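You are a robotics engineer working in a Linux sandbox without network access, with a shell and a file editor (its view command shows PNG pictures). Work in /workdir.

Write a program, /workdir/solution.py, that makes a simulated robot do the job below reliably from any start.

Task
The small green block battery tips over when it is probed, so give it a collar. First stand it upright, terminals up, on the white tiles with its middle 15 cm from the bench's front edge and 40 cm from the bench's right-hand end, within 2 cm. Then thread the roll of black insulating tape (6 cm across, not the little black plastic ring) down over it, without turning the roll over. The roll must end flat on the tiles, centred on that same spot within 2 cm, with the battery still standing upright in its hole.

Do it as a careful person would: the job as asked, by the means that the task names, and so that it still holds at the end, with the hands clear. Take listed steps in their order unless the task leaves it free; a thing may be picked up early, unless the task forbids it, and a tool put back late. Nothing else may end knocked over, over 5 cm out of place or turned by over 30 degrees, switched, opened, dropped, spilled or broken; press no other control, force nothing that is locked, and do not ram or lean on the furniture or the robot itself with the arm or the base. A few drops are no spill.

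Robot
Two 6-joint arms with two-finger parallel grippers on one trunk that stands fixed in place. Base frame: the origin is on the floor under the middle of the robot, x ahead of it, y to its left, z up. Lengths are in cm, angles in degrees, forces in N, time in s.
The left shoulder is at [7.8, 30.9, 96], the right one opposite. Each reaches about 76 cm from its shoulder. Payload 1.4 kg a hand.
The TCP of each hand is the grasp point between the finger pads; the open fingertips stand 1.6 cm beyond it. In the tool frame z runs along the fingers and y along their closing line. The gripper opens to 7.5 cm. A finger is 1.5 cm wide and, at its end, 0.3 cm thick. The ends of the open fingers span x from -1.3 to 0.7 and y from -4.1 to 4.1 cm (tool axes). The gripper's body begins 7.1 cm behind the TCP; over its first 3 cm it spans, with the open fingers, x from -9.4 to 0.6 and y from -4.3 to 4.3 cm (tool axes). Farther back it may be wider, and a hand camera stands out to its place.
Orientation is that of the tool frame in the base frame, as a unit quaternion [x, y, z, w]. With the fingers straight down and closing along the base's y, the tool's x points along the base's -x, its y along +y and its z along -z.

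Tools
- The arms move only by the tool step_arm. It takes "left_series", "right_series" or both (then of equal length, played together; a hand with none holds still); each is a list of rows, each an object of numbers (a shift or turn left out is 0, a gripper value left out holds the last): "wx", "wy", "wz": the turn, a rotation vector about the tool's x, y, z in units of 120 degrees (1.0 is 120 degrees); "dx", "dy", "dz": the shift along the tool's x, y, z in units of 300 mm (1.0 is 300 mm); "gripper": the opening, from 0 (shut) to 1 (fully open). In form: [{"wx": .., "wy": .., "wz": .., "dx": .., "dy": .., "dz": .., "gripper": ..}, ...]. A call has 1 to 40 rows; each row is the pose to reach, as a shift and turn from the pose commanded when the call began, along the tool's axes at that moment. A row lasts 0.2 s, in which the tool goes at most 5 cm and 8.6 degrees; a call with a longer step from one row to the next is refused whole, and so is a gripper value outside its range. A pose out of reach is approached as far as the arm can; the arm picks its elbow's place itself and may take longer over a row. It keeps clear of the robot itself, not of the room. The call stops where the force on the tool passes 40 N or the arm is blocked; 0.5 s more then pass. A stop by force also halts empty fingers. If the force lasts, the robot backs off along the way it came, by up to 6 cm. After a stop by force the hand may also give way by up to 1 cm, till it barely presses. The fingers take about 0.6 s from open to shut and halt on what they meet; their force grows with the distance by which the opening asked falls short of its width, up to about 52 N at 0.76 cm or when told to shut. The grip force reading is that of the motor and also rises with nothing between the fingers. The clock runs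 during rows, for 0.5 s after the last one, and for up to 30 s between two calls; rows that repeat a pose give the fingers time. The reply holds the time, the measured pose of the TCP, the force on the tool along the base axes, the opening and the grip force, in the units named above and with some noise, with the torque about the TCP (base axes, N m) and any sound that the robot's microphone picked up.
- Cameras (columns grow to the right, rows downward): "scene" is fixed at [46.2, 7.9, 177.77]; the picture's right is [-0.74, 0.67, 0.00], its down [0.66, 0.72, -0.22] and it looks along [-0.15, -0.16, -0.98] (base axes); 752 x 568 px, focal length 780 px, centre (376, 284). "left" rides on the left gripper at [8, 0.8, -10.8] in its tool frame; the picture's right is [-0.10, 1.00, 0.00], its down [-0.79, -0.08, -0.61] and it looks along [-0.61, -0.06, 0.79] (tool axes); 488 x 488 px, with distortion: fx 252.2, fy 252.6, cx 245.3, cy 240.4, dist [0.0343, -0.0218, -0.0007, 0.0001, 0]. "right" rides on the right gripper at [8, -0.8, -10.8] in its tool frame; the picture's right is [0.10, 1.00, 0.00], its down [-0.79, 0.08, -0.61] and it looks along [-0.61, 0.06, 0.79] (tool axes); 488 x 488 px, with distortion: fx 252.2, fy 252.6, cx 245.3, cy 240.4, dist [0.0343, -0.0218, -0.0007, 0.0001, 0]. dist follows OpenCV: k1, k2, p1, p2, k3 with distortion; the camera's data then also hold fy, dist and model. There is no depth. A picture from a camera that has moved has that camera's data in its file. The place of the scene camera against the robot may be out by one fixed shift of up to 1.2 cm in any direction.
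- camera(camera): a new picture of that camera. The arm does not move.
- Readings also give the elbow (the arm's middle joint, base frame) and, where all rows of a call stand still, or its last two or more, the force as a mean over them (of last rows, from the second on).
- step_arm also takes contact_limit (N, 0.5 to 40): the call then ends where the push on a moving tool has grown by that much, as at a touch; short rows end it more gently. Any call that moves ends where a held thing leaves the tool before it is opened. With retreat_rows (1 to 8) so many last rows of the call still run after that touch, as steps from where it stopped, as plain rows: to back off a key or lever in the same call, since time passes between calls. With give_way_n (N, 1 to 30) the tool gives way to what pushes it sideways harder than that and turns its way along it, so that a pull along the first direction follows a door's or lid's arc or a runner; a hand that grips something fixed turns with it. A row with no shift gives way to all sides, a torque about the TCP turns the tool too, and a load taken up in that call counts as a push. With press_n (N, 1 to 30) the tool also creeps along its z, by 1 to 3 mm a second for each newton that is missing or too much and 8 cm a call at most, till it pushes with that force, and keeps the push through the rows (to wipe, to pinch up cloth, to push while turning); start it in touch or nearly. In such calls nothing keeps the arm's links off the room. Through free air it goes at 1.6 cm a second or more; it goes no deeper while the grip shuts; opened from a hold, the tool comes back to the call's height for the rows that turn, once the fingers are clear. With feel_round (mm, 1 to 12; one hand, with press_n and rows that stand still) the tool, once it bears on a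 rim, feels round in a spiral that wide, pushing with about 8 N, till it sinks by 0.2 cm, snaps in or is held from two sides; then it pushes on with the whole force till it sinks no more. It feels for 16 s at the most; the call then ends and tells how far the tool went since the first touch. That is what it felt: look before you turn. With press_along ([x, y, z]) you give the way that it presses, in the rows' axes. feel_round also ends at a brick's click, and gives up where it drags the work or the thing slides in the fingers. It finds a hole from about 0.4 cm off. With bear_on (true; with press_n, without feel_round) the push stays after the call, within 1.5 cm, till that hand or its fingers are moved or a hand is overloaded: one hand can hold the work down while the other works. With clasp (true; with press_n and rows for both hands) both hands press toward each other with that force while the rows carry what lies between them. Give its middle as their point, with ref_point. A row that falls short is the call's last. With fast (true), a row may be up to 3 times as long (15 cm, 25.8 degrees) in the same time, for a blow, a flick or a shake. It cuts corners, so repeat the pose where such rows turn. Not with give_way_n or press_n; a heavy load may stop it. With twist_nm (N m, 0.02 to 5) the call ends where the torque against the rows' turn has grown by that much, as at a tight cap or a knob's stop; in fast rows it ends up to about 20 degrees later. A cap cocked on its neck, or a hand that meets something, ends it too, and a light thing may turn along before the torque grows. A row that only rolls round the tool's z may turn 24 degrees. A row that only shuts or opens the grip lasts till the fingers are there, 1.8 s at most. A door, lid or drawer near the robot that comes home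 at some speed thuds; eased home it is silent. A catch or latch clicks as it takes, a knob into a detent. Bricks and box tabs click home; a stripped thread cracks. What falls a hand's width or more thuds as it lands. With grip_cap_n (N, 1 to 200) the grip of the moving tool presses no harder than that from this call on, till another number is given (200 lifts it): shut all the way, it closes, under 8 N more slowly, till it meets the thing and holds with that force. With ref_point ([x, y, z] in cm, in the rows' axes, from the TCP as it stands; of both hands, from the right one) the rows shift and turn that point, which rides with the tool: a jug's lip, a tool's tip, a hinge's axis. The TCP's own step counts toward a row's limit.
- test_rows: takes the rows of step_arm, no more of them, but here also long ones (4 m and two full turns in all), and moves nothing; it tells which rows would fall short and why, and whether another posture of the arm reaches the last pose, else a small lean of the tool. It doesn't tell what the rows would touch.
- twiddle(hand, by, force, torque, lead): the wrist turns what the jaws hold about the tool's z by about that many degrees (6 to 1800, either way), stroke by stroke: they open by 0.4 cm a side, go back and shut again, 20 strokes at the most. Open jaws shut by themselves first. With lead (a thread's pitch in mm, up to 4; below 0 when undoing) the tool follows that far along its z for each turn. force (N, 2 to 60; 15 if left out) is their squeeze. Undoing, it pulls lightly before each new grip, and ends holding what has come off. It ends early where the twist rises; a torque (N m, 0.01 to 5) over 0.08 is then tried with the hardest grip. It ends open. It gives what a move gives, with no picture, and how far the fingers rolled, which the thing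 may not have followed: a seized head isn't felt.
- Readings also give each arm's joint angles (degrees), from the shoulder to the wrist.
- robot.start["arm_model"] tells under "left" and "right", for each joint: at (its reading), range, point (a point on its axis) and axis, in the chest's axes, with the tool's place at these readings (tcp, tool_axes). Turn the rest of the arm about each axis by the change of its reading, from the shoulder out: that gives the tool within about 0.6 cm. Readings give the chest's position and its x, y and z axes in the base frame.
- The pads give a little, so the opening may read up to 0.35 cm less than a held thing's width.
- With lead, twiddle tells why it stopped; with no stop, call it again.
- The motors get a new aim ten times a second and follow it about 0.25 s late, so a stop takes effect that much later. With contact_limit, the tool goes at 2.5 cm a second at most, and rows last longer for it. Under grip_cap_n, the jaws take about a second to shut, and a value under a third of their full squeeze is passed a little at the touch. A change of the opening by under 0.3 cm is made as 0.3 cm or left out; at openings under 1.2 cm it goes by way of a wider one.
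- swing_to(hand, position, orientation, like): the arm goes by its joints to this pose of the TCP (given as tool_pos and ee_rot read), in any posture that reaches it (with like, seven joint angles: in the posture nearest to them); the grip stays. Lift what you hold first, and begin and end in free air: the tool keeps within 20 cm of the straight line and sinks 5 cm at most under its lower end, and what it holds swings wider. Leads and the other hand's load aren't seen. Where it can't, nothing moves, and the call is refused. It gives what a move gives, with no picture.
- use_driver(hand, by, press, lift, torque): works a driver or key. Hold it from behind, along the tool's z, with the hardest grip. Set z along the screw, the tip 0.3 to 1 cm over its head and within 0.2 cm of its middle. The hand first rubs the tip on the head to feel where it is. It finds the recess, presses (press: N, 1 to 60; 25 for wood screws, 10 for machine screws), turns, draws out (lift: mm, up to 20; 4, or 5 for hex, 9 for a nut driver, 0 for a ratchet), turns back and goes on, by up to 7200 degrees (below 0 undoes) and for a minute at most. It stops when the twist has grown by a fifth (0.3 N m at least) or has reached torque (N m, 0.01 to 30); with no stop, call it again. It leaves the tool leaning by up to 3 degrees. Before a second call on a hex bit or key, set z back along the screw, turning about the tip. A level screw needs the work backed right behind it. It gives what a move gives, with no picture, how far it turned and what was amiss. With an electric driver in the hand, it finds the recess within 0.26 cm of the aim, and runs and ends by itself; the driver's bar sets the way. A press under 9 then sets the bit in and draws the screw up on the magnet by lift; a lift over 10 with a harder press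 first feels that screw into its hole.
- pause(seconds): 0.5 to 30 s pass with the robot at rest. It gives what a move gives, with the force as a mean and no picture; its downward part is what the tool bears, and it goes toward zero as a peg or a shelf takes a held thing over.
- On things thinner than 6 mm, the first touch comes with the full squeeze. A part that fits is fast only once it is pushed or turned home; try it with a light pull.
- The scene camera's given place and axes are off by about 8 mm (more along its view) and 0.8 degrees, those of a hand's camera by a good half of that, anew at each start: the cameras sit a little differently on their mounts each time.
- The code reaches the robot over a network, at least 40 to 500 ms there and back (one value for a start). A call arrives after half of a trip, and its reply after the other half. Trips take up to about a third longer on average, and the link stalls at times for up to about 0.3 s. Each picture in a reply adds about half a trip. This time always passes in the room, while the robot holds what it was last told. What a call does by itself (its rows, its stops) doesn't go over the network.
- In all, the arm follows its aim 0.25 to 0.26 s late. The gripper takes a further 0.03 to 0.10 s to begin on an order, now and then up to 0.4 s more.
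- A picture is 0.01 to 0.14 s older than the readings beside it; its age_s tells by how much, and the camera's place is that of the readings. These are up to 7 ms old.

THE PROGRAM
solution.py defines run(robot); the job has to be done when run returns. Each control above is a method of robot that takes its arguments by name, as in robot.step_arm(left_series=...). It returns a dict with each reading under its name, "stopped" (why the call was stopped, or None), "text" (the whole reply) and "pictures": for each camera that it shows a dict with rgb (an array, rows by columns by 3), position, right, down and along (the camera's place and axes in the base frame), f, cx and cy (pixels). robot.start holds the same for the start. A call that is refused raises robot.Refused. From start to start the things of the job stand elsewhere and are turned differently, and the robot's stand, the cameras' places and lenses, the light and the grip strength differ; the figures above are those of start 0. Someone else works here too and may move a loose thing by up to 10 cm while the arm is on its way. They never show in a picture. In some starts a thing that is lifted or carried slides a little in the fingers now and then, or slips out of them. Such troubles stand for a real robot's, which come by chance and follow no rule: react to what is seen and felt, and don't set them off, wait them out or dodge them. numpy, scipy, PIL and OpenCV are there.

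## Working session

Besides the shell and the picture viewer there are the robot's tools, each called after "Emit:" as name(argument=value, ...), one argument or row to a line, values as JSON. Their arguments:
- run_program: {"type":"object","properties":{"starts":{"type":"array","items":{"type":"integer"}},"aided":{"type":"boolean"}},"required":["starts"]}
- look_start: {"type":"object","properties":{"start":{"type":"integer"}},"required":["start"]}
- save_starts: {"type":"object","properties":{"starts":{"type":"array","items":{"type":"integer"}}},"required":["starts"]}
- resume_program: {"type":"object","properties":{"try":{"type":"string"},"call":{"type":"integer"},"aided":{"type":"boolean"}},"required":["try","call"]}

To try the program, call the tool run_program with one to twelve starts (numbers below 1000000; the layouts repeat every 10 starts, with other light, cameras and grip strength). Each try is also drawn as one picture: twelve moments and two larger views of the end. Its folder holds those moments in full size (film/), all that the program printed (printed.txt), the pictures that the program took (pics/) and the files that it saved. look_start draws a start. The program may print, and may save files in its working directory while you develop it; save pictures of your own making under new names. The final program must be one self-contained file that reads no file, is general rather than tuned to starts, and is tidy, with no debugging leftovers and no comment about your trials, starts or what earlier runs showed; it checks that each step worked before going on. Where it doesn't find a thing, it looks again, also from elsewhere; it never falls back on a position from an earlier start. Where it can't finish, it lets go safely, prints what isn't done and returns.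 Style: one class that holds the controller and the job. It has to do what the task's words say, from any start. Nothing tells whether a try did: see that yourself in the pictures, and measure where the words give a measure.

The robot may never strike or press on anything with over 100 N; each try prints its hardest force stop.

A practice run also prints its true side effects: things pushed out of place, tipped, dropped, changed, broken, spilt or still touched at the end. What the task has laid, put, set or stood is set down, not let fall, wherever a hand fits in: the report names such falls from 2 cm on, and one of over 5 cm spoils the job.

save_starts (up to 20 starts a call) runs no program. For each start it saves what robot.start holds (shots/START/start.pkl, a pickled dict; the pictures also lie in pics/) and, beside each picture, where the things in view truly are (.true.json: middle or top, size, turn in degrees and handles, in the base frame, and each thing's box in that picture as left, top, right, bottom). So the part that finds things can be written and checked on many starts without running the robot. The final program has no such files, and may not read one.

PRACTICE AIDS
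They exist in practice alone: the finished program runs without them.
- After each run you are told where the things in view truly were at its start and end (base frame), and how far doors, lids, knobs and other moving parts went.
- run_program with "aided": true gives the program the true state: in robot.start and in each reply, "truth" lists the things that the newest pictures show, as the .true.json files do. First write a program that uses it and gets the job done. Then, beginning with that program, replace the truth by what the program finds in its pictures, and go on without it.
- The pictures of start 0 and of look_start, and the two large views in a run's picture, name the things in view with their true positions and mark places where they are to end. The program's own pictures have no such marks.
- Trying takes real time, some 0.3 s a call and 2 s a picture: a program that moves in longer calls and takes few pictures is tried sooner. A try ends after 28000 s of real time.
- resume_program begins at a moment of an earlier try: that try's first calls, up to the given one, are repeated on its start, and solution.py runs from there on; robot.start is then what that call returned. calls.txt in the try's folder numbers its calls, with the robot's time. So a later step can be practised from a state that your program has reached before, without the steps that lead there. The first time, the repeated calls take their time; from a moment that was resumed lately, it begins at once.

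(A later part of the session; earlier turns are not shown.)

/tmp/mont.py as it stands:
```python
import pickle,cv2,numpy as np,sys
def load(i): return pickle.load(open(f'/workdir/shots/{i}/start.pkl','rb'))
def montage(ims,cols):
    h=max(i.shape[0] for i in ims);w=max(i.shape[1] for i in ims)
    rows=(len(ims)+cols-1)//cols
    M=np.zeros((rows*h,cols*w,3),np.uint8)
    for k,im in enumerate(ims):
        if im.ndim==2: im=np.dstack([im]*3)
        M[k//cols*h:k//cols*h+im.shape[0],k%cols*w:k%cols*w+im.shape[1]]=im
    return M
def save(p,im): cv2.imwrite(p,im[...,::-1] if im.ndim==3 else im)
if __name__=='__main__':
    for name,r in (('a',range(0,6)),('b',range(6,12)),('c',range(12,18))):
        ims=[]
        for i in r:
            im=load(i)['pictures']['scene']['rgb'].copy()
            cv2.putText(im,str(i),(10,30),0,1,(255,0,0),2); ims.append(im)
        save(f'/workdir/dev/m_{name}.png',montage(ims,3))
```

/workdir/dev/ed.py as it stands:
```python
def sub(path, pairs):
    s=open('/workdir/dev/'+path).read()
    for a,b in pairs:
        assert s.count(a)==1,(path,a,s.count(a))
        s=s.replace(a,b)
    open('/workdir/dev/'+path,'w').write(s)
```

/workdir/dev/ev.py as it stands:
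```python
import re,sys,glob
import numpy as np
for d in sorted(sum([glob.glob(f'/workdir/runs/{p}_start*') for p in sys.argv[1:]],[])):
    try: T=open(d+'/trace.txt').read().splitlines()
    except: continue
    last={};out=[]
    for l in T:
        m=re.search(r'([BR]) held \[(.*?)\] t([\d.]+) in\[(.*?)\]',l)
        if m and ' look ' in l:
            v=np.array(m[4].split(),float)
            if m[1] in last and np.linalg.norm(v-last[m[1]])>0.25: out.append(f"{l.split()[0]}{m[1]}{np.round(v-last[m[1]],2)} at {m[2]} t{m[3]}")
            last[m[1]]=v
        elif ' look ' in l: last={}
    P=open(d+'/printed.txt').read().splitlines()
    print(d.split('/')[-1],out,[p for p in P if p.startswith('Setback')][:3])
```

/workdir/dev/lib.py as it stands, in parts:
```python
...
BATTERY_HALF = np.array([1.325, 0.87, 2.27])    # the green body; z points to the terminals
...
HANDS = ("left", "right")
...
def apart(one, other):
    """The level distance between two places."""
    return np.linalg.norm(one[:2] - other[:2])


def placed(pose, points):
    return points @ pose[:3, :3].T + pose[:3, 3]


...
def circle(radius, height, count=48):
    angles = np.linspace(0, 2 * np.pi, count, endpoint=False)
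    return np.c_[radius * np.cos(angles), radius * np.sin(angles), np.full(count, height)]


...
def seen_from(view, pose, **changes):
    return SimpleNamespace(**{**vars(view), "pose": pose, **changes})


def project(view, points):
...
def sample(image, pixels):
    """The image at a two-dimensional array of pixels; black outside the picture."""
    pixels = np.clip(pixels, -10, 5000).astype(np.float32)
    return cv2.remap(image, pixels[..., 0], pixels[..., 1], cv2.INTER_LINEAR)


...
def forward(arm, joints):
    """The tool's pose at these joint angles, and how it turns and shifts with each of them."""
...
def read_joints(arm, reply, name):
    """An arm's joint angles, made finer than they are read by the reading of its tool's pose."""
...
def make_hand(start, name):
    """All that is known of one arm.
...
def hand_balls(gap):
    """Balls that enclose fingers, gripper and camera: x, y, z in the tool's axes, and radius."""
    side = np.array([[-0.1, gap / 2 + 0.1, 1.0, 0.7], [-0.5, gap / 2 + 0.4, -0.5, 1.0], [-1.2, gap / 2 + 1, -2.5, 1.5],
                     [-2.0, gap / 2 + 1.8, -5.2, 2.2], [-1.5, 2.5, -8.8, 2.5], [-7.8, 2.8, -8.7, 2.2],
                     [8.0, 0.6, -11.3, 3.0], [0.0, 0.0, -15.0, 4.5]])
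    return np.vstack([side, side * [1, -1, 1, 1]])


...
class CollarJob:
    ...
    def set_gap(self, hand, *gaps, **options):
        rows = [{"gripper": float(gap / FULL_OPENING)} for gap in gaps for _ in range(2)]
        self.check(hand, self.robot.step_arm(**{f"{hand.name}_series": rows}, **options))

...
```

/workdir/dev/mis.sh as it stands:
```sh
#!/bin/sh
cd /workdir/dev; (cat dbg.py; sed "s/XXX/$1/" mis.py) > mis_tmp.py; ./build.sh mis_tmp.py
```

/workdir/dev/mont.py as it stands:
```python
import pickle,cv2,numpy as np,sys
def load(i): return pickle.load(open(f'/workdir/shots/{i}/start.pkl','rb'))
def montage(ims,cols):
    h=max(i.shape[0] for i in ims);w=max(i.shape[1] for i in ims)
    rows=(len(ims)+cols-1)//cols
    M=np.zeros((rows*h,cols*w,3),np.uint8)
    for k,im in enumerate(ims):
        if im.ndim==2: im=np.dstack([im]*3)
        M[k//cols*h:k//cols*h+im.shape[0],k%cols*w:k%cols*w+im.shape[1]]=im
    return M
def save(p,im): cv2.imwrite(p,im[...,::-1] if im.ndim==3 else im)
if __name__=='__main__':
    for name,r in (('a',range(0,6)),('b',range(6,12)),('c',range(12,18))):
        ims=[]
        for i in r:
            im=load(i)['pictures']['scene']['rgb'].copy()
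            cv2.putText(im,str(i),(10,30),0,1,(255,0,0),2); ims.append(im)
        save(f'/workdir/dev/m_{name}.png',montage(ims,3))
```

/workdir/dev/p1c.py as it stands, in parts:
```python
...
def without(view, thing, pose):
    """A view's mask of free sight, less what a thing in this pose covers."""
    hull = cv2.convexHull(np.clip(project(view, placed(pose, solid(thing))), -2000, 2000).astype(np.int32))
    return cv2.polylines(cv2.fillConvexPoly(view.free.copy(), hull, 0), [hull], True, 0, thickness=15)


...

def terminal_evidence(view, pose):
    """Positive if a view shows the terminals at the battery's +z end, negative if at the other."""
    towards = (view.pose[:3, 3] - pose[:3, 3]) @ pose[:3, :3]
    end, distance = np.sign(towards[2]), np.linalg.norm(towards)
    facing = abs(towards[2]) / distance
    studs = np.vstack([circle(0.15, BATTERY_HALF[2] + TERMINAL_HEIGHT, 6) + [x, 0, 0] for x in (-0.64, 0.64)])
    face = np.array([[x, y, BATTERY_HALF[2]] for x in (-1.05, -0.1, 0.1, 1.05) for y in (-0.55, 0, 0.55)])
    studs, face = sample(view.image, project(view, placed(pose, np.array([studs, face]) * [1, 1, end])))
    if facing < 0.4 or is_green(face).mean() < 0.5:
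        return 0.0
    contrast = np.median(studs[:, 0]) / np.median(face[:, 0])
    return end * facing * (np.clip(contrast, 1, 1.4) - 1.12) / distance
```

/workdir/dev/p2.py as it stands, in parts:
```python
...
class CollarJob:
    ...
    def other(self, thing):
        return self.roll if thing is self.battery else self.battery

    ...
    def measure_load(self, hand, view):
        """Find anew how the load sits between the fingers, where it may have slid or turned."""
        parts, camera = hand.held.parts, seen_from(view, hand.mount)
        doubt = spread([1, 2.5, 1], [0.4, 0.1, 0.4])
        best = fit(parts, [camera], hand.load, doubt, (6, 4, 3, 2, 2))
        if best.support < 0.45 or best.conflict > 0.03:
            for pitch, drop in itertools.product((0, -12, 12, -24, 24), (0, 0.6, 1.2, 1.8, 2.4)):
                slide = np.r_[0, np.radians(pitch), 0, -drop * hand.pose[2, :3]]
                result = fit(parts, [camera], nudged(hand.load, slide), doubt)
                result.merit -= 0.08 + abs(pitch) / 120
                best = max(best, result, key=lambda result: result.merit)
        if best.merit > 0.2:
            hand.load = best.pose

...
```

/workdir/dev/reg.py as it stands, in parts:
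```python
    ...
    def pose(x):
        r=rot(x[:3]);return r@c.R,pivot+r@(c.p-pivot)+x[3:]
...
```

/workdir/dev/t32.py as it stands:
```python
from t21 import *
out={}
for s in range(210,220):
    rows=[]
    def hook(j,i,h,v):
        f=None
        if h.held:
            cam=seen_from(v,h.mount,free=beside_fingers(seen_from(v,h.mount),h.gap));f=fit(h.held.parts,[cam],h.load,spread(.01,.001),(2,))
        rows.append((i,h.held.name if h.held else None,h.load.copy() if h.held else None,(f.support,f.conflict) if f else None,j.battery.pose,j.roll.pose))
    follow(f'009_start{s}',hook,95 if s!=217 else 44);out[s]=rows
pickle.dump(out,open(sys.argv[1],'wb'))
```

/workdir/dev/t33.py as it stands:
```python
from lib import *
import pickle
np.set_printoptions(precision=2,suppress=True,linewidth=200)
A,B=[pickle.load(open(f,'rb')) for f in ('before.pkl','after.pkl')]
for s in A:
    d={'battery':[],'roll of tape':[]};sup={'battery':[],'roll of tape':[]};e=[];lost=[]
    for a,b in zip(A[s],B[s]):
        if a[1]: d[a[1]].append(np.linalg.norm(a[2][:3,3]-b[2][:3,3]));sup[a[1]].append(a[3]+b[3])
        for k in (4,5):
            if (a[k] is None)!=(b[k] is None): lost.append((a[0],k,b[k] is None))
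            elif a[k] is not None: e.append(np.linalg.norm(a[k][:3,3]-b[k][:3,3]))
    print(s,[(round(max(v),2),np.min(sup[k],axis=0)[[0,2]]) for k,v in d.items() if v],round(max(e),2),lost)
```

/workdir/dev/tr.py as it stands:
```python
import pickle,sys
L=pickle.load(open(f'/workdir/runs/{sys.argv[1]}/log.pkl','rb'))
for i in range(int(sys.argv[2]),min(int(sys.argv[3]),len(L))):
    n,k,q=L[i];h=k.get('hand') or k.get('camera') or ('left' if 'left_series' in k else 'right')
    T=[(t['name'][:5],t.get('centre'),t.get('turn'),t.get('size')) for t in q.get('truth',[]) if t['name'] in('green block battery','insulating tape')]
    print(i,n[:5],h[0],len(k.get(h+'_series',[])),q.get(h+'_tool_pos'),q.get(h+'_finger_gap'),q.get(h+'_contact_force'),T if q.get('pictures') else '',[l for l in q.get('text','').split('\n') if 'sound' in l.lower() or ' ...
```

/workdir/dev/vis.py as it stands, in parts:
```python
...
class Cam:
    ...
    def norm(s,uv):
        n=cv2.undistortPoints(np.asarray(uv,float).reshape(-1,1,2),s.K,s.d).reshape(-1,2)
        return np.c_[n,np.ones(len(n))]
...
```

View /workdir/dev/m_a.png

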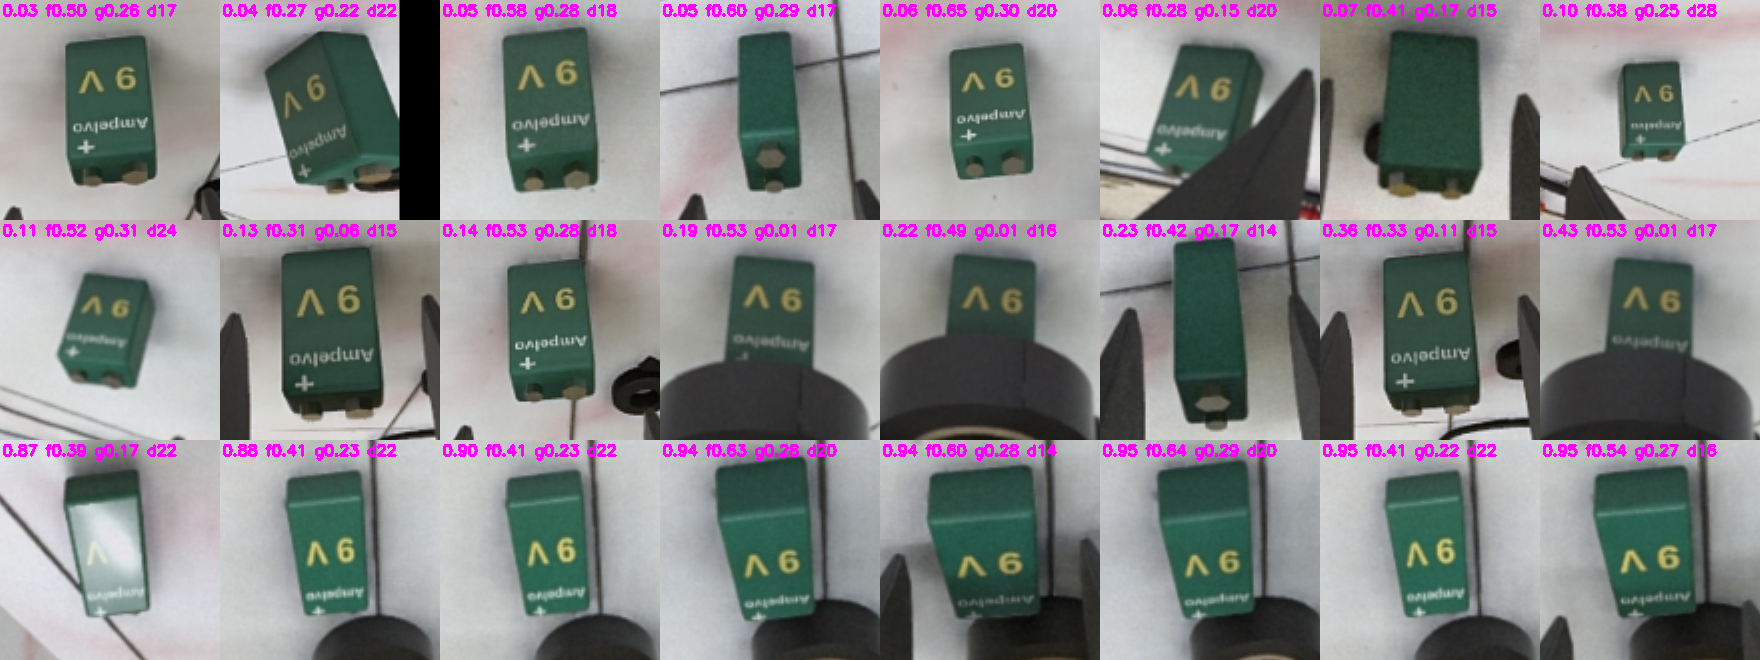

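```bash
cd /workdir/dev; python3 - <<'EOF'
from ed import sub
s=open('p1c.py').read()
i=s.index('def terminal_evidence')
s=s[:i]+'''def terminal_evidence(view, pose):
    """Positive if a view shows the terminals at the battery's +z end, negative if at the other."""
    towards = (view.pose[:3, 3] - pose[:3, 3]) @ pose[:3, :3]
    end, distance = np.sign(towards[2]), np.linalg.norm(towards)
    facing = (abs(towards[2]) - BATTERY_HALF[2]) / distance
    studs = np.vstack([circle(0.15, BATTERY_HALF[2] + 0.1, 6) + [x, 0, 0] for x in (-0.64, 0.64)])
    face = np.array([[x, y, BATTERY_HALF[2]] for x in (-1.05, -0.1, 0.1, 1.05) for y in (-0.55, 0, 0.55)])
    colours = sample(view.image, project(view, placed(pose, np.array([studs, face]) * [1, 1, end])))
    greenness = (colours[..., 1] - colours[..., 0]) / (colours[..., 1] + colours[..., 0] + 1e-3)
    studs, face = np.median(greenness[0]), np.percentile(greenness[1], 75)
    if facing < 0.3 or face < 0.1:
        return 0.0
    return end * facing * (0.6 - np.clip(studs / face, 0.2, 1)) / distance
'''
open('p1c.py','w').write(s)
sub('p2.py',[
("""        parts, camera = hand.held.parts, seen_from(view, hand.mount)
""","""        parts, camera, other = hand.held.parts, seen_from(view, hand.mount), self.other(hand.held)
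        if other.pose is not None and apart(other.pose[:3, 3], hand.pose[:3, 3]) > 3.5:
            camera.free = without(view, other, other.pose)
""")])
EOF
./mis.sh dropR; cp after.pkl before.pkl; python3 t32.py after.pkl; python3 t33.py
```

```text
210 [(np.float64(0.0), array([0.62, 0.62])), (np.float64(0.0), array([0.38, 0.38]))] 0.0 []
211 [(np.float64(0.0), array([0.45, 0.45])), (np.float64(0.0), array([0.4, 0.4]))] 0.0 []
212 [(np.float64(0.0), array([0.66, 0.66])), (np.float64(0.0), array([0.44, 0.44]))] 0.0 []
213 [(np.float64(0.0), array([0.35, 0.35])), (np.float64(0.04), array([0.26, 0.26]))] 0.0 []
214 [(np.float64(0.0), array([0.57, 0.57])), (np.float64(0.0), array([0.36, 0.36]))] 0.0 []
215 [(np.float64(0.0), array([0.52, 0.52])), (np.float64(0.0), array([0.42, 0.42]))] 0.0 []
216 [(np.float64(0.0), array([0.45, 0.45])), (np.float64(0.0), array([0.51, 0.51]))] 0.0 []
217 [(np.float64(0.0), array([0.52, 0.52]))] 0.0 []
218 [(np.float64(0.0), array([0.71, 0.71])), (np.float64(0.01), array([0.43, 0.44]))] 0.0 []
219 [(np.float64(0.0), array([0.63, 0.63])), (np.float64(0.0), array([0.55, 0.55]))] 0.0 []
```

Emit:
run_program(
  starts=[310,311,312,313,314,315,316,318],
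  aided=true,
)

```text
start 310: the program ran to its end; ended at 510 s after 392 calls; force stops 0; side effects: tape tipped; picture: runs/011_start310/film.png
truly, at the start (base frame, cm): green block battery middle [45.4, 1.9, 82.0], turned 59.0 degrees; tiled bench top [83.8, 35.5, 79.6], turned -90.0 degrees; insulating tape middle [43.2, -19.6, 80.5], turned -95.0 degrees; black plastic ring middle [56.6, 7.4, 80.0], turned -90.0 degrees; black test lead middle [68.8, -20.8, 79.9]
truly, at the end (base frame, cm): green block battery middle [54.7, 1.2, 82.0], turned 62.0 degrees; tiled bench top [83.8, 35.5, 79.6], turned -90.0 degrees; insulating tape middle [54.0, -1.0, 82.6], turned -27.0 degrees; black plastic ring middle [56.6, 7.4, 80.0], turned -90.0 degrees
truly, parts that move: multimeter range dial turns from -120 (shut) to 80 (open) degrees: 0 at the start, 0 to 0 on the way, 0 at the end; multimeter zero knob turns from -90 (shut) to 90 (open) degrees: -60 at the start, -60 to -60 on the way, -60 at the end; desoldering pump plunger slides from 0 (shut) to 85 (open) mm: -0 at the start, -0 to -0 on the way, -0 at the end
Setback: the roll of tape is no longer as it was.
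staged: roll let fall, off by 0.8 226
Setback: the roll of tape has slipped out of the fingers.
Setback: the roll of tape is not to be seen.
Setback: the roll of tape is not to be seen.
Setback: the roll of tape is not to be seen.
Setback: the roll of tape is not to be seen.
Setback: the roll of tape is not to be seen.
Setback: the roll of tape is not to be seen.
Setback: the roll of tape is not to be seen.
Setback: the roll of tape is not to be seen.
Setback: the roll of tape is not to be seen.
Setback: the roll of tape is not to be seen.
Setback: the roll of tape is not to be seen.
Setback: the roll of tape is not to be seen.
Setback: the roll of tape is not to be seen.
Setback: the roll of tape is not to be seen.
Not done: the battery stands on its spot, but the roll is not around it.

start 311: the program ran to its end; ended at 212 s after 108 calls; force stops 0; side effects: tape tipped; picture: runs/011_start311/film.png
truly, at the start (base frame, cm): green block battery middle [43.3, 22.8, 82.0], turned -79.0 degrees; tiled bench top [78.8, 30.5, 79.6], turned -90.0 degrees; insulating tape middle [56.6, 4.9, 80.5], turned 99.0 degrees; black plastic ring middle [51.6, 29.6, 80.0], turned -90.0 degrees; black test probe middle [63.3, 5.1, 80.2], turned 91.0 degrees
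truly, at the end (base frame, cm): green block battery middle [50.4, -4.5, 82.0], turned -107.0 degrees; tiled bench top [78.8, 30.5, 79.6], turned -90.0 degrees; insulating tape middle [50.5, -4.4, 80.5], turned -125.0 degrees; black plastic ring middle [51.6, 29.6, 80.0], turned -90.0 degrees; black test lead middle [63.8, -25.8, 79.9]; blue test lead middle [66.5, -26.3, 79.9]
truly, parts that move: multimeter range dial turns from -120 (shut) to 80 (open) degrees: 0 at the start, 0 to 0 on the way, 0 at the end
Setback: the battery slid in the fingers as it was lifted.
Setback: the roll of tape is no longer as it was.
staged: roll let fall, off by 0.5 59
Setback: the roll of tape has slipped out of the fingers.
Done: the battery stands on its spot, with the roll flat around it.

start 312: the program ran to its end; ended at 194 s after 87 calls; force stops 0; side effects: tape tipped; picture: runs/011_start312/film.png
truly, at the start (base frame, cm): green block battery middle [40.5, 6.6, 82.0], turned -177.0 degrees; insulating tape middle [34.3, -8.2, 80.5], turned -59.0 degrees; black plastic ring middle [40.4, 12.0, 80.0], turned -90.0 degrees; black test lead middle [58.8, -30.8, 79.9]; black test probe middle [58.3, 0.1, 80.2], turned 91.0 degrees; soldering iron cord middle [62.3, 45.3, 80.5]; blue test lead middle [61.5, -31.3, 79.9]; red test probe middle [61.9, -1.4, 80.2], turned 87.0 degrees; blue rag middle [67.9, 43.0, 81.0], its own corners [[71.0, 49.2, 79.7], [79.5, 37.4, 81.7], [69.2, 40.5, 83.4], [57.6, 53.6, 80.0]], 27% lying open
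truly, at the end (base frame, cm): green block battery middle [45.9, -9.1, 82.0], turned 178.0 degrees; tiled bench top [73.8, 25.5, 79.6], turned -90.0 degrees; insulating tape middle [46.0, -9.0, 80.5], turned -136.0 degrees; black plastic ring middle [40.4, 12.0, 80.0], turned -90.0 degrees; black test lead middle [58.8, -30.8, 79.9]; blue test lead middle [61.5, -31.3, 79.9]; soldering iron cord middle [62.3, 45.3, 80.5]; blue rag middle [67.9, 43.0, 81.0], its own corners [[71.0, 49.2, 79.7], [79.5, 37.4, 81.7], [69.2, 40.5, 83.4], [57.6, 53.6, 80.0]], 27% lying open
truly, parts that move: multimeter range dial turns from -120 (shut) to 80 (open) degrees: 0 at the start, 0 to 0 on the way, 0 at the end; multimeter zero knob turns from -90 (shut) to 90 (open) degrees: -60 at the start, -60 to -60 on the way, -60 at the end
staged: roll let fall, off by 1.8 173
Setback: the roll of tape has slipped out of the fingers.
Setback: the roll of tape slid in the fingers as it was lifted.
Done: the battery stands on its spot, with the roll flat around it.

start 313: the program ran to its end; ended at 587 s after 390 calls; force stops 0; side effects: tape tipped; picture: runs/011_start313/film.png
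truly, at the start (base frame, cm): green block battery middle [42.6, 25.2, 82.0], turned -49.0 degrees; insulating tape middle [53.0, -13.5, 80.5], turned 96.0 degrees; black plastic ring middle [49.8, 22.0, 80.0], turned -90.0 degrees
truly, at the end (base frame, cm): green block battery middle [54.8, 1.3, 82.0], turned -44.0 degrees; insulating tape middle [55.6, -1.3, 82.7], turned 0.0 degrees; black plastic ring middle [49.8, 22.0, 80.0], turned -90.0 degrees
truly, parts that move: multimeter range dial turns from -120 (shut) to 80 (open) degrees: 0 at the start, 0 to 0 on the way, 0 at the end; multimeter zero knob turns from -90 (shut) to 90 (open) degrees: -60 at the start, -60 to -60 on the way, -60 at the end; desoldering pump plunger slides from 0 (shut) to 85 (open) mm: -0 at the start, -0 to -0 on the way, -0 at the end
staged: roll let fall, off by 0.8 266
Setback: the roll of tape has slipped out of the fingers.
Setback: the roll of tape is not to be seen.
Setback: the roll of tape is not to be seen.
Setback: the roll of tape is not to be seen.
Setback: the roll of tape is not to be seen.
Setback: the roll of tape is not to be seen.
Setback: the roll of tape is not to be seen.
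Setback: the roll of tape is not to be seen.
Setback: the roll of tape is not to be seen.
Setback: the roll of tape is not to be seen.
Setback: the roll of tape is not to be seen.
Setback: the roll of tape is not to be seen.
Setback: the roll of tape is not to be seen.
Setback: the roll of tape is not to be seen.
Setback: the roll of tape is not to be seen.
Setback: the roll of tape is not to be seen.
Not done: the battery is not known to stand on its spot, and it has no collar.

start 314: the program ran to its end; ended at 198 s after 93 calls; force stops 0; side effects: tape tipped; picture: runs/011_start314/film.png
truly, at the start (base frame, cm): green block battery middle [51.9, 15.5, 82.0], turned -53.0 degrees; tiled bench top [83.8, 25.5, 79.6], turned -90.0 degrees; insulating tape middle [46.6, -4.1, 80.5], turned -75.0 degrees; black plastic ring middle [56.6, 22.6, 80.0], turned -90.0 degrees; black test probe middle [68.3, 0.1, 80.2], turned 91.0 degrees
truly, at the end (base frame, cm): 
truly, parts that move: multimeter range dial turns from -120 (shut) to 80 (open) degrees: 0 at the start, 0 to 0 on the way, 0 at the end; desoldering pump plunger slides from 0 (shut) to 85 (open) mm: -0 at the start, -0 to -0 on the way, -0 at the end; red long-nose pliers handle turns from 0 (shut) to 18 (open) degrees: 18 at the start, 18 to 18 on the way, 18 at the end; multimeter zero knob turns from -90 (shut) to 90 (open) degrees: -60 at the start, -60 to -60 on the way, -60 at the end
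staged: roll let fall, off by 3.2 323
Setback: the roll of tape has slipped out of the fingers.
Setback: the roll of tape is no longer as it was.
Done: the battery stands on its spot, with the roll flat around it.

start 315: the program ran to its end; ended at 433 s after 363 calls; force stops 0; side effects: tape tipped; picture: runs/011_start315/film.png
truly, at the start (base frame, cm): green block battery middle [51.4, 10.5, 82.0], turned -84.0 degrees; insulating tape middle [45.2, 6.8, 80.5], turned 72.0 degrees; black plastic ring middle [51.6, 30.3, 80.0], turned -90.0 degrees; black test probe middle [63.3, 0.1, 80.2], turned 91.0 degrees; black test lead middle [63.8, -30.8, 79.9]; red test probe middle [66.9, -1.4, 80.2], turned 87.0 degrees
truly, at the end (base frame, cm): green block battery middle [50.0, -8.7, 82.0], turned -87.0 degrees; tiled bench top [78.8, 25.5, 79.6], turned -90.0 degrees; insulating tape middle [50.3, -11.5, 82.7], turned 22.0 degrees; black plastic ring middle [51.6, 30.3, 80.0], turned -90.0 degrees; black test lead middle [63.8, -30.8, 79.9]; blue test lead middle [66.5, -31.3, 79.9]; soldering iron cord middle [67.3, 45.3, 80.5]
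truly, parts that move: multimeter range dial turns from -120 (shut) to 80 (open) degrees: 0 at the start, 0 to 0 on the way, 0 at the end; multimeter zero knob turns from -90 (shut) to 90 (open) degrees: -60 at the start, -60 to -60 on the way, -60 at the end; desoldering pump plunger slides from 0 (shut) to 85 (open) mm: -0 at the start, -0 to -0 on the way, -0 at the end
Setback: the roll of tape is no longer as it was.
staged: roll let fall, off by 1.2 312
Setback: the roll of tape has slipped out of the fingers.
Setback: the roll of tape is not to be seen.
Setback: the roll of tape is not to be seen.
Setback: the roll of tape is not to be seen.
Setback: the roll of tape is not to be seen.
Setback: the roll of tape is not to be seen.
Setback: the roll of tape is not to be seen.
Setback: the roll of tape is not to be seen.
Setback: the roll of tape is not to be seen.
Setback: the roll of tape is not to be seen.
Setback: the roll of tape is not to be seen.
Setback: the roll of tape is not to be seen.
Setback: the roll of tape is not to be seen.
Setback: the roll of tape is not to be seen.
Setback: the roll of tape is not to be seen.
Not done: the battery is not known to stand on its spot, and it has no collar.

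start 316: the program ran to its end; ended at 229 s after 115 calls; force stops 0; side effects: tape tipped; picture: runs/011_start316/film.png
truly, at the start (base frame, cm): green block battery middle [45.4, 27.3, 82.0], turned -85.0 degrees; insulating tape middle [41.7, 9.0, 80.5], turned 104.0 degrees; black plastic ring middle [51.6, 31.7, 80.0], turned -90.0 degrees; black test probe middle [63.3, 5.1, 80.2], turned 91.0 degrees
truly, at the end (base frame, cm): 
truly, parts that move: multimeter range dial turns from -120 (shut) to 80 (open) degrees: 0 at the start, 0 to 0 on the way, 0 at the end; multimeter zero knob turns from -90 (shut) to 90 (open) degrees: -60 at the start, -60 to -60 on the way, -60 at the end
staged: roll let fall, off by 1.8 63
Setback: the roll of tape has slipped out of the fingers.
Done: the battery stands on its spot, with the roll flat around it.

start 318: the program ran to its end; ended at 168 s after 84 calls; force stops 0; side effects: tape tipped; picture: runs/011_start318/film.png
truly, at the start (base frame, cm): green block battery middle [32.9, 2.8, 82.0], turned -7.0 degrees; tiled bench top [73.8, 30.5, 79.6], turned -90.0 degrees; insulating tape middle [39.6, -11.1, 80.5], turned 120.0 degrees; black plastic ring middle [51.4, 17.0, 80.0], turned -90.0 degrees; black test probe middle [58.3, 5.1, 80.2], turned 91.0 degrees; black test lead middle [58.8, -25.8, 79.9]; blue test lead middle [61.5, -26.3, 79.9]; red test probe middle [61.9, 3.6, 80.2], turned 87.0 degrees
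truly, at the end (base frame, cm): 
truly, parts that move: multimeter range dial turns from -120 (shut) to 80 (open) degrees: 0 at the start, 0 to 0 on the way, 0 at the end; multimeter zero knob turns from -90 (shut) to 90 (open) degrees: -60 at the start, -60 to -60 on the way, -60 at the end
Setback: the roll of tape is no longer as it was.
staged: roll let fall, off by 3.2 86
Setback: the roll of tape has slipped out of the fingers.
Done: the battery stands on its spot, with the roll flat around it.
```

```bash
cd /workdir/dev; python3 tr.py 011_start311 13 26 | cut -c1-210; python3 - <<'EOF'
import pickle
from mont import *
ims=[]
for s in (310,311,312,313,314,315,316,318):
    L=pickle.load(open(f'/workdir/runs/011_start{s}/log.pkl','rb'))
    i=[i for i,(n,k,q) in enumerate(L) if n=='step_arm' and len(list(k.values())[0])==6 and list(k.values())[0][0].get('gripper')==1][0]
    k=[k for k in range(i,len(L)) if L[k][0]=='camera'][0]
    print(s,i,k,[(t['name'][:5],t['centre'],t.get('tilt')) for t in L[k][2]['truth'] if t['name'] in('green block battery','insulating tape')],[l for m in range(i,k) for l in L[m][2]['text'].split('\n') if 'thud' in l][:2])
    im=list(L[k][2]['pictures'].values())[0]['rgb'][0:330,44:444].copy();cv2.putText(im,str(s),(5,25),0,.8,(255,0,255),2);ims.append(im)
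save('m_a.png',montage(ims,4))
EOF
```

```text
13 step_ l 11 [42.98, 22.38, 82.87] 5.3 [0.6, -0.4, 1.5]  []
14 camer l 0 None None None [('green', [43.3, 22.8, 82.0], None, [2.6, 1.8, 4.8]), ('insul', [56.6, 4.9, 80.5], None, [6.2, 6.2, 1.9])] []
15 step_ l 2 [42.99, 22.38, 82.8] 2.6 [-0.4, 0.3, 2.0]  []
16 step_ l 10 [42.91, 22.39, 84.15] 2.6 [-0.2, 0.4, -3.3]  []
17 camer l 0 None None None [('green', [43.2, 22.7, 82.3], None, [2.6, 1.8, 4.8]), ('insul', [56.6, 4.9, 80.5], None, [6.2, 6.2, 1.9])] []
18 camer l 0 None None None [('green', [43.2, 22.7, 82.3], None, [2.6, 1.8, 4.8]), ('insul', [56.6, 4.9, 80.5], None, [6.2, 6.2, 1.9])] []
19 step_ l 9 [42.82, 22.36, 83.82] 2.6 [-0.3, 0.5, 3.8]  []
20 camer l 0 None None None [('green', [43.1, 22.7, 82.0], None, [2.6, 1.8, 4.8]), ('insul', [56.6, 4.9, 80.5], None, [6.2, 6.2, 1.9])] []
21 step_ l 4 [42.78, 22.37, 83.69] 5.39 [-2.2, -0.6, 1.3]  []
22 step_ l 15 [42.79, 22.38, 91.02] 5.39 [0.4, 0.0, -2.6]  []
23 step_ l 2 [42.8, 22.36, 91.06] 7.48 [0.4, 0.4, -2.6]  []
24 camer l 0 None None None [('green', [43.1, 22.7, 82.0], None, [2.6, 1.8, 4.8]), ('insul', [56.6, 4.9, 80.5], None, [6.2, 6.2, 1.9])] []
25 swing l 0 [42.87, 22.34, 91.14] 7.48 [0.2, -0.6, 0.6]  []
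310 52 57 [('green', [54.7, 1.2, 82.0], 0), ('insul', [54.0, -1.0, 82.6], 90)] []
311 69 74 [('green', [50.3, -4.5, 82.0], 0), ('insul', [52.5, 2.9, 80.5], 180)] []
312 40 44 [('green', [46.0, -9.0, 82.0], 0), ('insul', [37.1, -8.1, 80.5], 180)] []
313 41 45 [('green', [54.8, 1.3, 82.0], 0), ('insul', [55.6, -1.3, 82.7], 90)] []
314 42 46 [('green', [54.7, -9.0, 82.0], 0), ('insul', [64.8, -14.1, 80.5], 180)] []
315 51 55 [('green', [50.0, -8.7, 82.0], 0), ('insul', [50.3, -11.5, 82.7], 90)] []
316 47 51 [('green', [50.3, -4.6, 82.0], 0), ('insul', [53.3, 5.5, 80.5], 180)] []
318 50 54 [('green', [44.7, -4.0, 82.0], 0), ('insul', [46.8, 6.4, 80.5], 180)] []
```

View /workdir/dev/m_a.png

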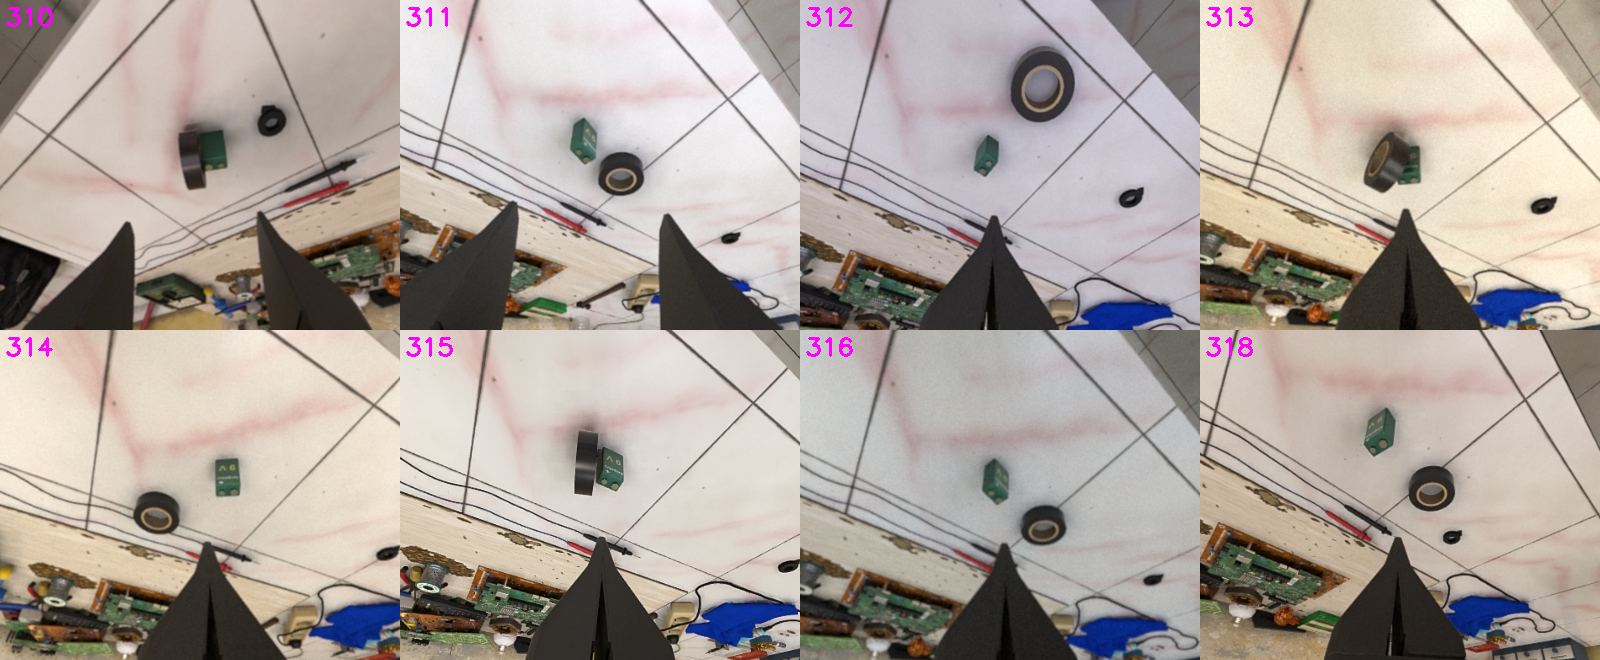

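```bash
cd /workdir/dev; python3 ev.py 010 011 | cut -c1-200; grep -v settle ../runs/011_start312/trace.txt | sed -n 15,26p | cut -c1-150;  python3 tr.py 011_start312 50 62 | grep camer | cut -c1-210; cat > t37.py <<'EOF'
from lib import *
import pickle,glob
for d in sorted(glob.glob('/workdir/runs/009_*')+glob.glob('/workdir/runs/010_*')):
    L=pickle.load(open(d+'/log.pkl','rb'));H={n:make_hand(L[0][2],n) for n in HANDS};last=L[0][2];low=[]
    for n,k,q in L[1:]:
        if n=='swing_to' and 'refused' not in q:
            h=H[k['hand']];a,b=read_joints(h.arm,last,h.name),read_joints(h.arm,q,h.name);B=hand_balls(7.5)
            z=[(placed(forward(h.arm,a+(b-a)*u)[0],B[:,:3])[:,2]-B[:,3]).min()-79.6 for u in np.linspace(0,1,21)]
            low.append((round(min(z),1),round(min(z[0],z[-1]),1)))
        if 'left_tool_pos' in q: last=q
    print(d[-8:],[(float(a),float(b)) for a,b in sorted(low)[:2]],end='; ')
EOF
python3 t37.py
```

```text
010_start300 [] ['Setback: the battery has slipped out of the fingers.']
010_start301 [] ['Setback: the battery has slipped out of the fingers.', 'Setback: the battery is no longer as it was.', 'Setback: the battery is no longer as it was.']
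010_start302 [] ['Setback: the battery has slipped out of the fingers.']
010_start303 [] ['Setback: the battery has slipped out of the fingers.']
010_start304 ['[90]B[0.45 0.17 0.33] at -9.1  15.14  2.27 t90.3', '[131]B[0.18 0.01 0.28] at -9.02 14.98  3.14 t1.3'] ['Setback: the battery has slipped out of the fingers.', 'Setback: the roll of tap
010_start307 ['[41]B[-0.65  0.    1.38] at -8.66 -0.61  2.43 t11.0', '[62]B[ 0.04 -0.01  0.3 ] at -0.15 -0.01  3.29 t0.2'] ['Setback: the battery has slipped out of the fingers.', 'Setback: the roll o
011_start310 [] ['Setback: the roll of tape is no longer as it was.', 'Setback: the roll of tape has slipped out of the fingers.', 'Setback: the roll of tape is not to be seen.']
011_start311 ['[37]B[ 0.65 -0.01  0.89] at 0.11 0.36 2.47 t10.3'] ['Setback: the battery slid in the fingers as it was lifted.', 'Setback: the roll of tape is no longer as it was.', 'Setback: the roll
011_start312 ['[21]B[0.04 0.   1.21] at -0.31  0.36  2.35 t0.9', '[23]B[0.12 0.   0.49] at -0.12 -0.    2.33 t0.8'] ['Setback: the roll of tape has slipped out of the fingers.', 'Setback: the roll of 
011_start313 [] ['Setback: the roll of tape has slipped out of the fingers.', 'Setback: the roll of tape is not to be seen.', 'Setback: the roll of tape is not to be seen.']
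011_start314 ['[69]R[ 0.03 -0.02 -0.25] at -0.37 -0.11  6.74 t1.4'] ['Setback: the roll of tape has slipped out of the fingers.', 'Setback: the roll of tape is no longer as it was.']
011_start315 [] ['Setback: the roll of tape is no longer as it was.', 'Setback: the roll of tape has slipped out of the fingers.', 'Setback: the roll of tape is not to be seen.']
011_start316 ['[20]B[ 0.46 -0.01  1.19] at 0.5  0.42 2.3  t10.7'] ['Setback: the roll of tape has slipped out of the fingers.']
011_start318 [] ['Setback: the roll of tape is no longer as it was.', 'Setback: the roll of tape has slipped out of the fingers.']
[39] look r n3 d0.05/0.1 B [0.29 0.14 2.27] t0 y-0 R held [-10.46   0.84   2.34] t0.1 in[-0.03  0.01  1.02]
[39] pick right roll of tape h30 l20 gap 6.09
[40] carry miss [-0.02  0.03  0.76]
[45] look r n6 d0.20/0.2 B [1.18 0.06 2.27] t0 y-2 R [-7.65  0.97  0.95] t0 y-0
[47] look r n6 d0.11/0.3 B [1.2  0.06 2.27] t0 y-2 R [-7.65  0.96  0.96] t0 y-0
[50] look r n4 d0.06/0.1 B [1.17 0.08 2.26] t0 y-3 R [-7.63  1.01  0.93] t0 y-0
[52] look r n4 d0.08/0.1 B [1.17 0.08 2.26] t0 y-3 R [-7.62  1.04  0.92] t0 y-0
[55] look r n4 d0.08/0.1 B [1.17 0.08 2.26] t0 y-3 R held [-7.29  1.3   1.02] t0.6 in[-0.05  0.    2.35]
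[56] look r n3 d0.01/0.0 B [1.17 0.08 2.26] t0 y-3 R held [-7.28  1.31  1.01] t0.7 in[-0.06  0.    2.36]
[60] look r n6 d0.13/0.1 B [1.2  0.06 2.27] t0 y-3 R [-7.31  1.26  0.96] t0 y0
[60] pick right roll of tape h30 l20 gap 7.5
[62] look r n6 d0.04/0.1 B [1.21 0.06 2.27] t0 y-3 R [-7.31  1.26  0.96] t0 y0
51 camer r 0 None None None [('green', [46.0, -9.0, 82.0], None, [2.6, 1.8, 4.8]), ('insul', [37.1, -8.1, 80.5], None, [6.2, 6.2, 1.9])] []
54 camer r 0 None None None [('green', [46.0, -9.0, 82.0], None, [2.6, 1.8, 4.8]), ('insul', [37.4, -7.9, 80.7], None, [6.2, 6.2, 1.9])] []
55 camer r 0 None None None [('green', [46.0, -9.0, 82.0], None, [2.6, 1.8, 4.8]), ('insul', [37.4, -7.9, 80.7], None, [6.2, 6.2, 1.9])] []
59 camer r 0 None None None [('green', [46.0, -9.0, 82.0], None, [2.6, 1.8, 4.8]), ('insul', [37.4, -7.8, 80.5], None, [6.2, 6.2, 1.9])] []
61 camer r 0 None None None [('green', [46.0, -9.0, 82.0], None, [2.6, 1.8, 4.8]), ('insul', [37.4, -7.8, 80.5], None, [6.2, 6.2, 1.9])] []
start210 [(9.5, 9.5), (10.0, 10.0)]; start211 [(8.6, 8.6), (9.5, 9.5)]; start212 [(9.1, 9.1), (9.3, 9.3)]; start213 [(9.3, 9.3), (9.5, 9.5)]; start214 [(9.4, 9.4), (9.4, 9.4)]; start215 [(9.0, 9.0), (9.3, 9.3)]; start216 [(9.1, 9.1), (9.8, 9.8)]; start217 [(9.3, 9.3), (9.4, 9.4)]; start218 [(9.6, 9.6), (9.8, 9.8)]; start219 [(9.0, 9.0), (9.3, 9.3)]; start300 [(5.8, 8.9), (9.1, 9.1)]; start301 [(6.5, 9.7), (9.3, 9.3)]; start302 [(7.0, 9.6), (8.5, 8.6)]; start303 [(5.9, 9.1), (8.3, 9.3)]; start304 [(8.2, 9.5), (8.2, 9.6)]; start307 [(7.4, 9.7), (9.4, 9.4)]; 
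```

```bash
cd /workdir/dev; python3 - <<'EOF'
import pickle
def show(run,a,b):
    L=pickle.load(open(f'/workdir/runs/{run}/log.pkl','rb'));print(run)
    for i in range(a,b):
        n,k,q=L[i];h=k.get('hand') or k.get('camera') or ('left' if 'left_series' in k else 'right')
        if n=='camera': print('   ',i,[(t['name'][:5],t['centre'],t.get('tilt')) for t in q.get('truth',[]) if t['name'] in('green block battery','insulating tape')])
        else: print('   ',i,q['time_s'],len(k.get(h+'_series',[])),q[h+'_tool_pos'],q[h+'_finger_gap'],q[h+'_grip_force'],q['stopped'])
    return L
L=show('010_start304',47,51);print(L[50][2]['text'][:700])
show('011_start312',15,25);show('011_start312',52,56);show('011_start316',15,22);show('011_start311',31,39)
EOF
```

```text
010_start304
    47 126.3 2 [48.75, -11.29, 82.12] 4.84 25.4 None
    48 129.4 11 [48.59, -11.18, 83.08] 4.84 25.8 None
    49 [('green', [48.4, -11.2, 81.8], 90), ('insul', [46.6, -4.1, 80.5], 0)]
    50 134.4 40 [47.91, -8.65, 86.21] 0.28 0.0 stopped in row 8 (left hand): the held thing left the tool; the commanded pose is now the measured one
time_s: 134.4
left_tool_pos: [47.91, -8.65, 86.21]
left_ee_rot: [0.408, 0.856, -0.128, 0.29]
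left_contact_force: [1.5, 0.1, 0.8]
left_wrist_torque: [0.01, 0.03, -0.04]
left_finger_gap: 0.28
left_grip_force: 0.0
left_joint angles: [42.0, 47.8, 0.0, 68.9, 26.6, 85.6, -7.5]
left_elbow: [22.0, 15.6, 113.72]
right_tool_pos: [27.81, -35.75, 100.03]
right_ee_rot: [0.006, 1.0, -0.011, -0.017]
right_contact_force: [0.8, -0.3, -0.1]
right_wrist_torque: [0.02, -0.02, 0.0]
right_finger_gap: 7.52
right_grip_force: 0.1
right_joint angles: [-11.5, 0.7, 0.0, 99.6, 81.3, 91.6, -10.8]
right_elbow: [8.3, -30.49, 122.4]
left joints allow a turn about the tool's z of: [110.0, -130.0]
chest position: [-0.02, 0.01
011_start312
    15 [('green', [40.5, 6.6, 82.0], 0), ('insul', [34.3, -8.2, 80.5], 0)]
    16 40.7 2 [40.48, 5.5, 82.76] 2.58 27.6 None
    17 43.6 10 [40.42, 5.27, 83.82] 2.58 27.7 None
    18 [('green', [40.4, 6.3, 83.0], 1), ('insul', [34.3, -8.2, 80.5], 0)]
    19 50.5 25 [44.28, -10.13, 83.9] 2.58 27.7 None
    20 [('green', [44.4, -8.7, 82.1], 0), ('insul', [34.3, -8.2, 80.5], 0)]
    21 53.7 7 [44.45, -10.52, 84.45] 2.58 27.1 None
    22 [('green', [44.6, -9.1, 82.1], 0), ('insul', [34.3, -8.2, 80.5], 0)]
    23 56.9 8 [44.68, -10.23, 84.38] 2.58 27.3 None
    24 [('green', [45.0, -9.0, 82.1], 1), ('insul', [34.3, -8.2, 80.5], 0)]
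011_start312
    52 125.2 2 [36.56, -8.59, 81.2] 6.06 27.1 None
    53 128.6 10 [36.62, -8.54, 82.66] 5.91 28.0 None
    54 [('green', [46.0, -9.0, 82.0], 0), ('insul', [37.4, -7.9, 80.7], 179)]
    55 [('green', [46.0, -9.0, 82.0], 0), ('insul', [37.4, -7.9, 80.7], 179)]
011_start316
    15 32.6 2 [45.22, 26.97, 83.78] 2.6 28.4 None
    16 35.3 10 [45.02, 26.96, 85.25] 2.6 27.6 None
    17 [('green', [45.2, 27.4, 83.3], 0), ('insul', [41.7, 9.0, 80.5], 0)]
    18 45.1 40 [49.28, -5.6, 85.59] 2.57 27.7 None
    19 [('green', [50.0, -3.5, 82.0], 1), ('insul', [41.7, 9.0, 80.5], 0)]
    20 49.4 14 [48.18, -5.73, 86.21] 2.57 27.8 None
    21 [('green', [49.3, -3.8, 82.3], 11), ('insul', [41.7, 9.0, 80.5], 0)]
011_start311
    31 [('green', [43.1, 22.7, 82.0], 0), ('insul', [56.6, 4.9, 80.5], 0)]
    32 59.7 2 [42.75, 22.3, 82.69] 2.6 29.3 None
    33 62.3 10 [42.76, 22.29, 84.08] 2.57 29.3 None
    34 [('green', [43.0, 22.7, 82.4], 0), ('insul', [56.6, 4.9, 80.5], 0)]
    35 71.9 38 [49.42, -4.29, 85.28] 2.55 28.1 None
    36 [('green', [50.0, -3.7, 82.0], 1), ('insul', [56.6, 4.9, 80.5], 0)]
    37 76.1 15 [48.65, -4.45, 85.42] 2.55 28.6 None
    38 78.0 7 [48.92, -4.25, 85.61] 2.55 27.7 None
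```

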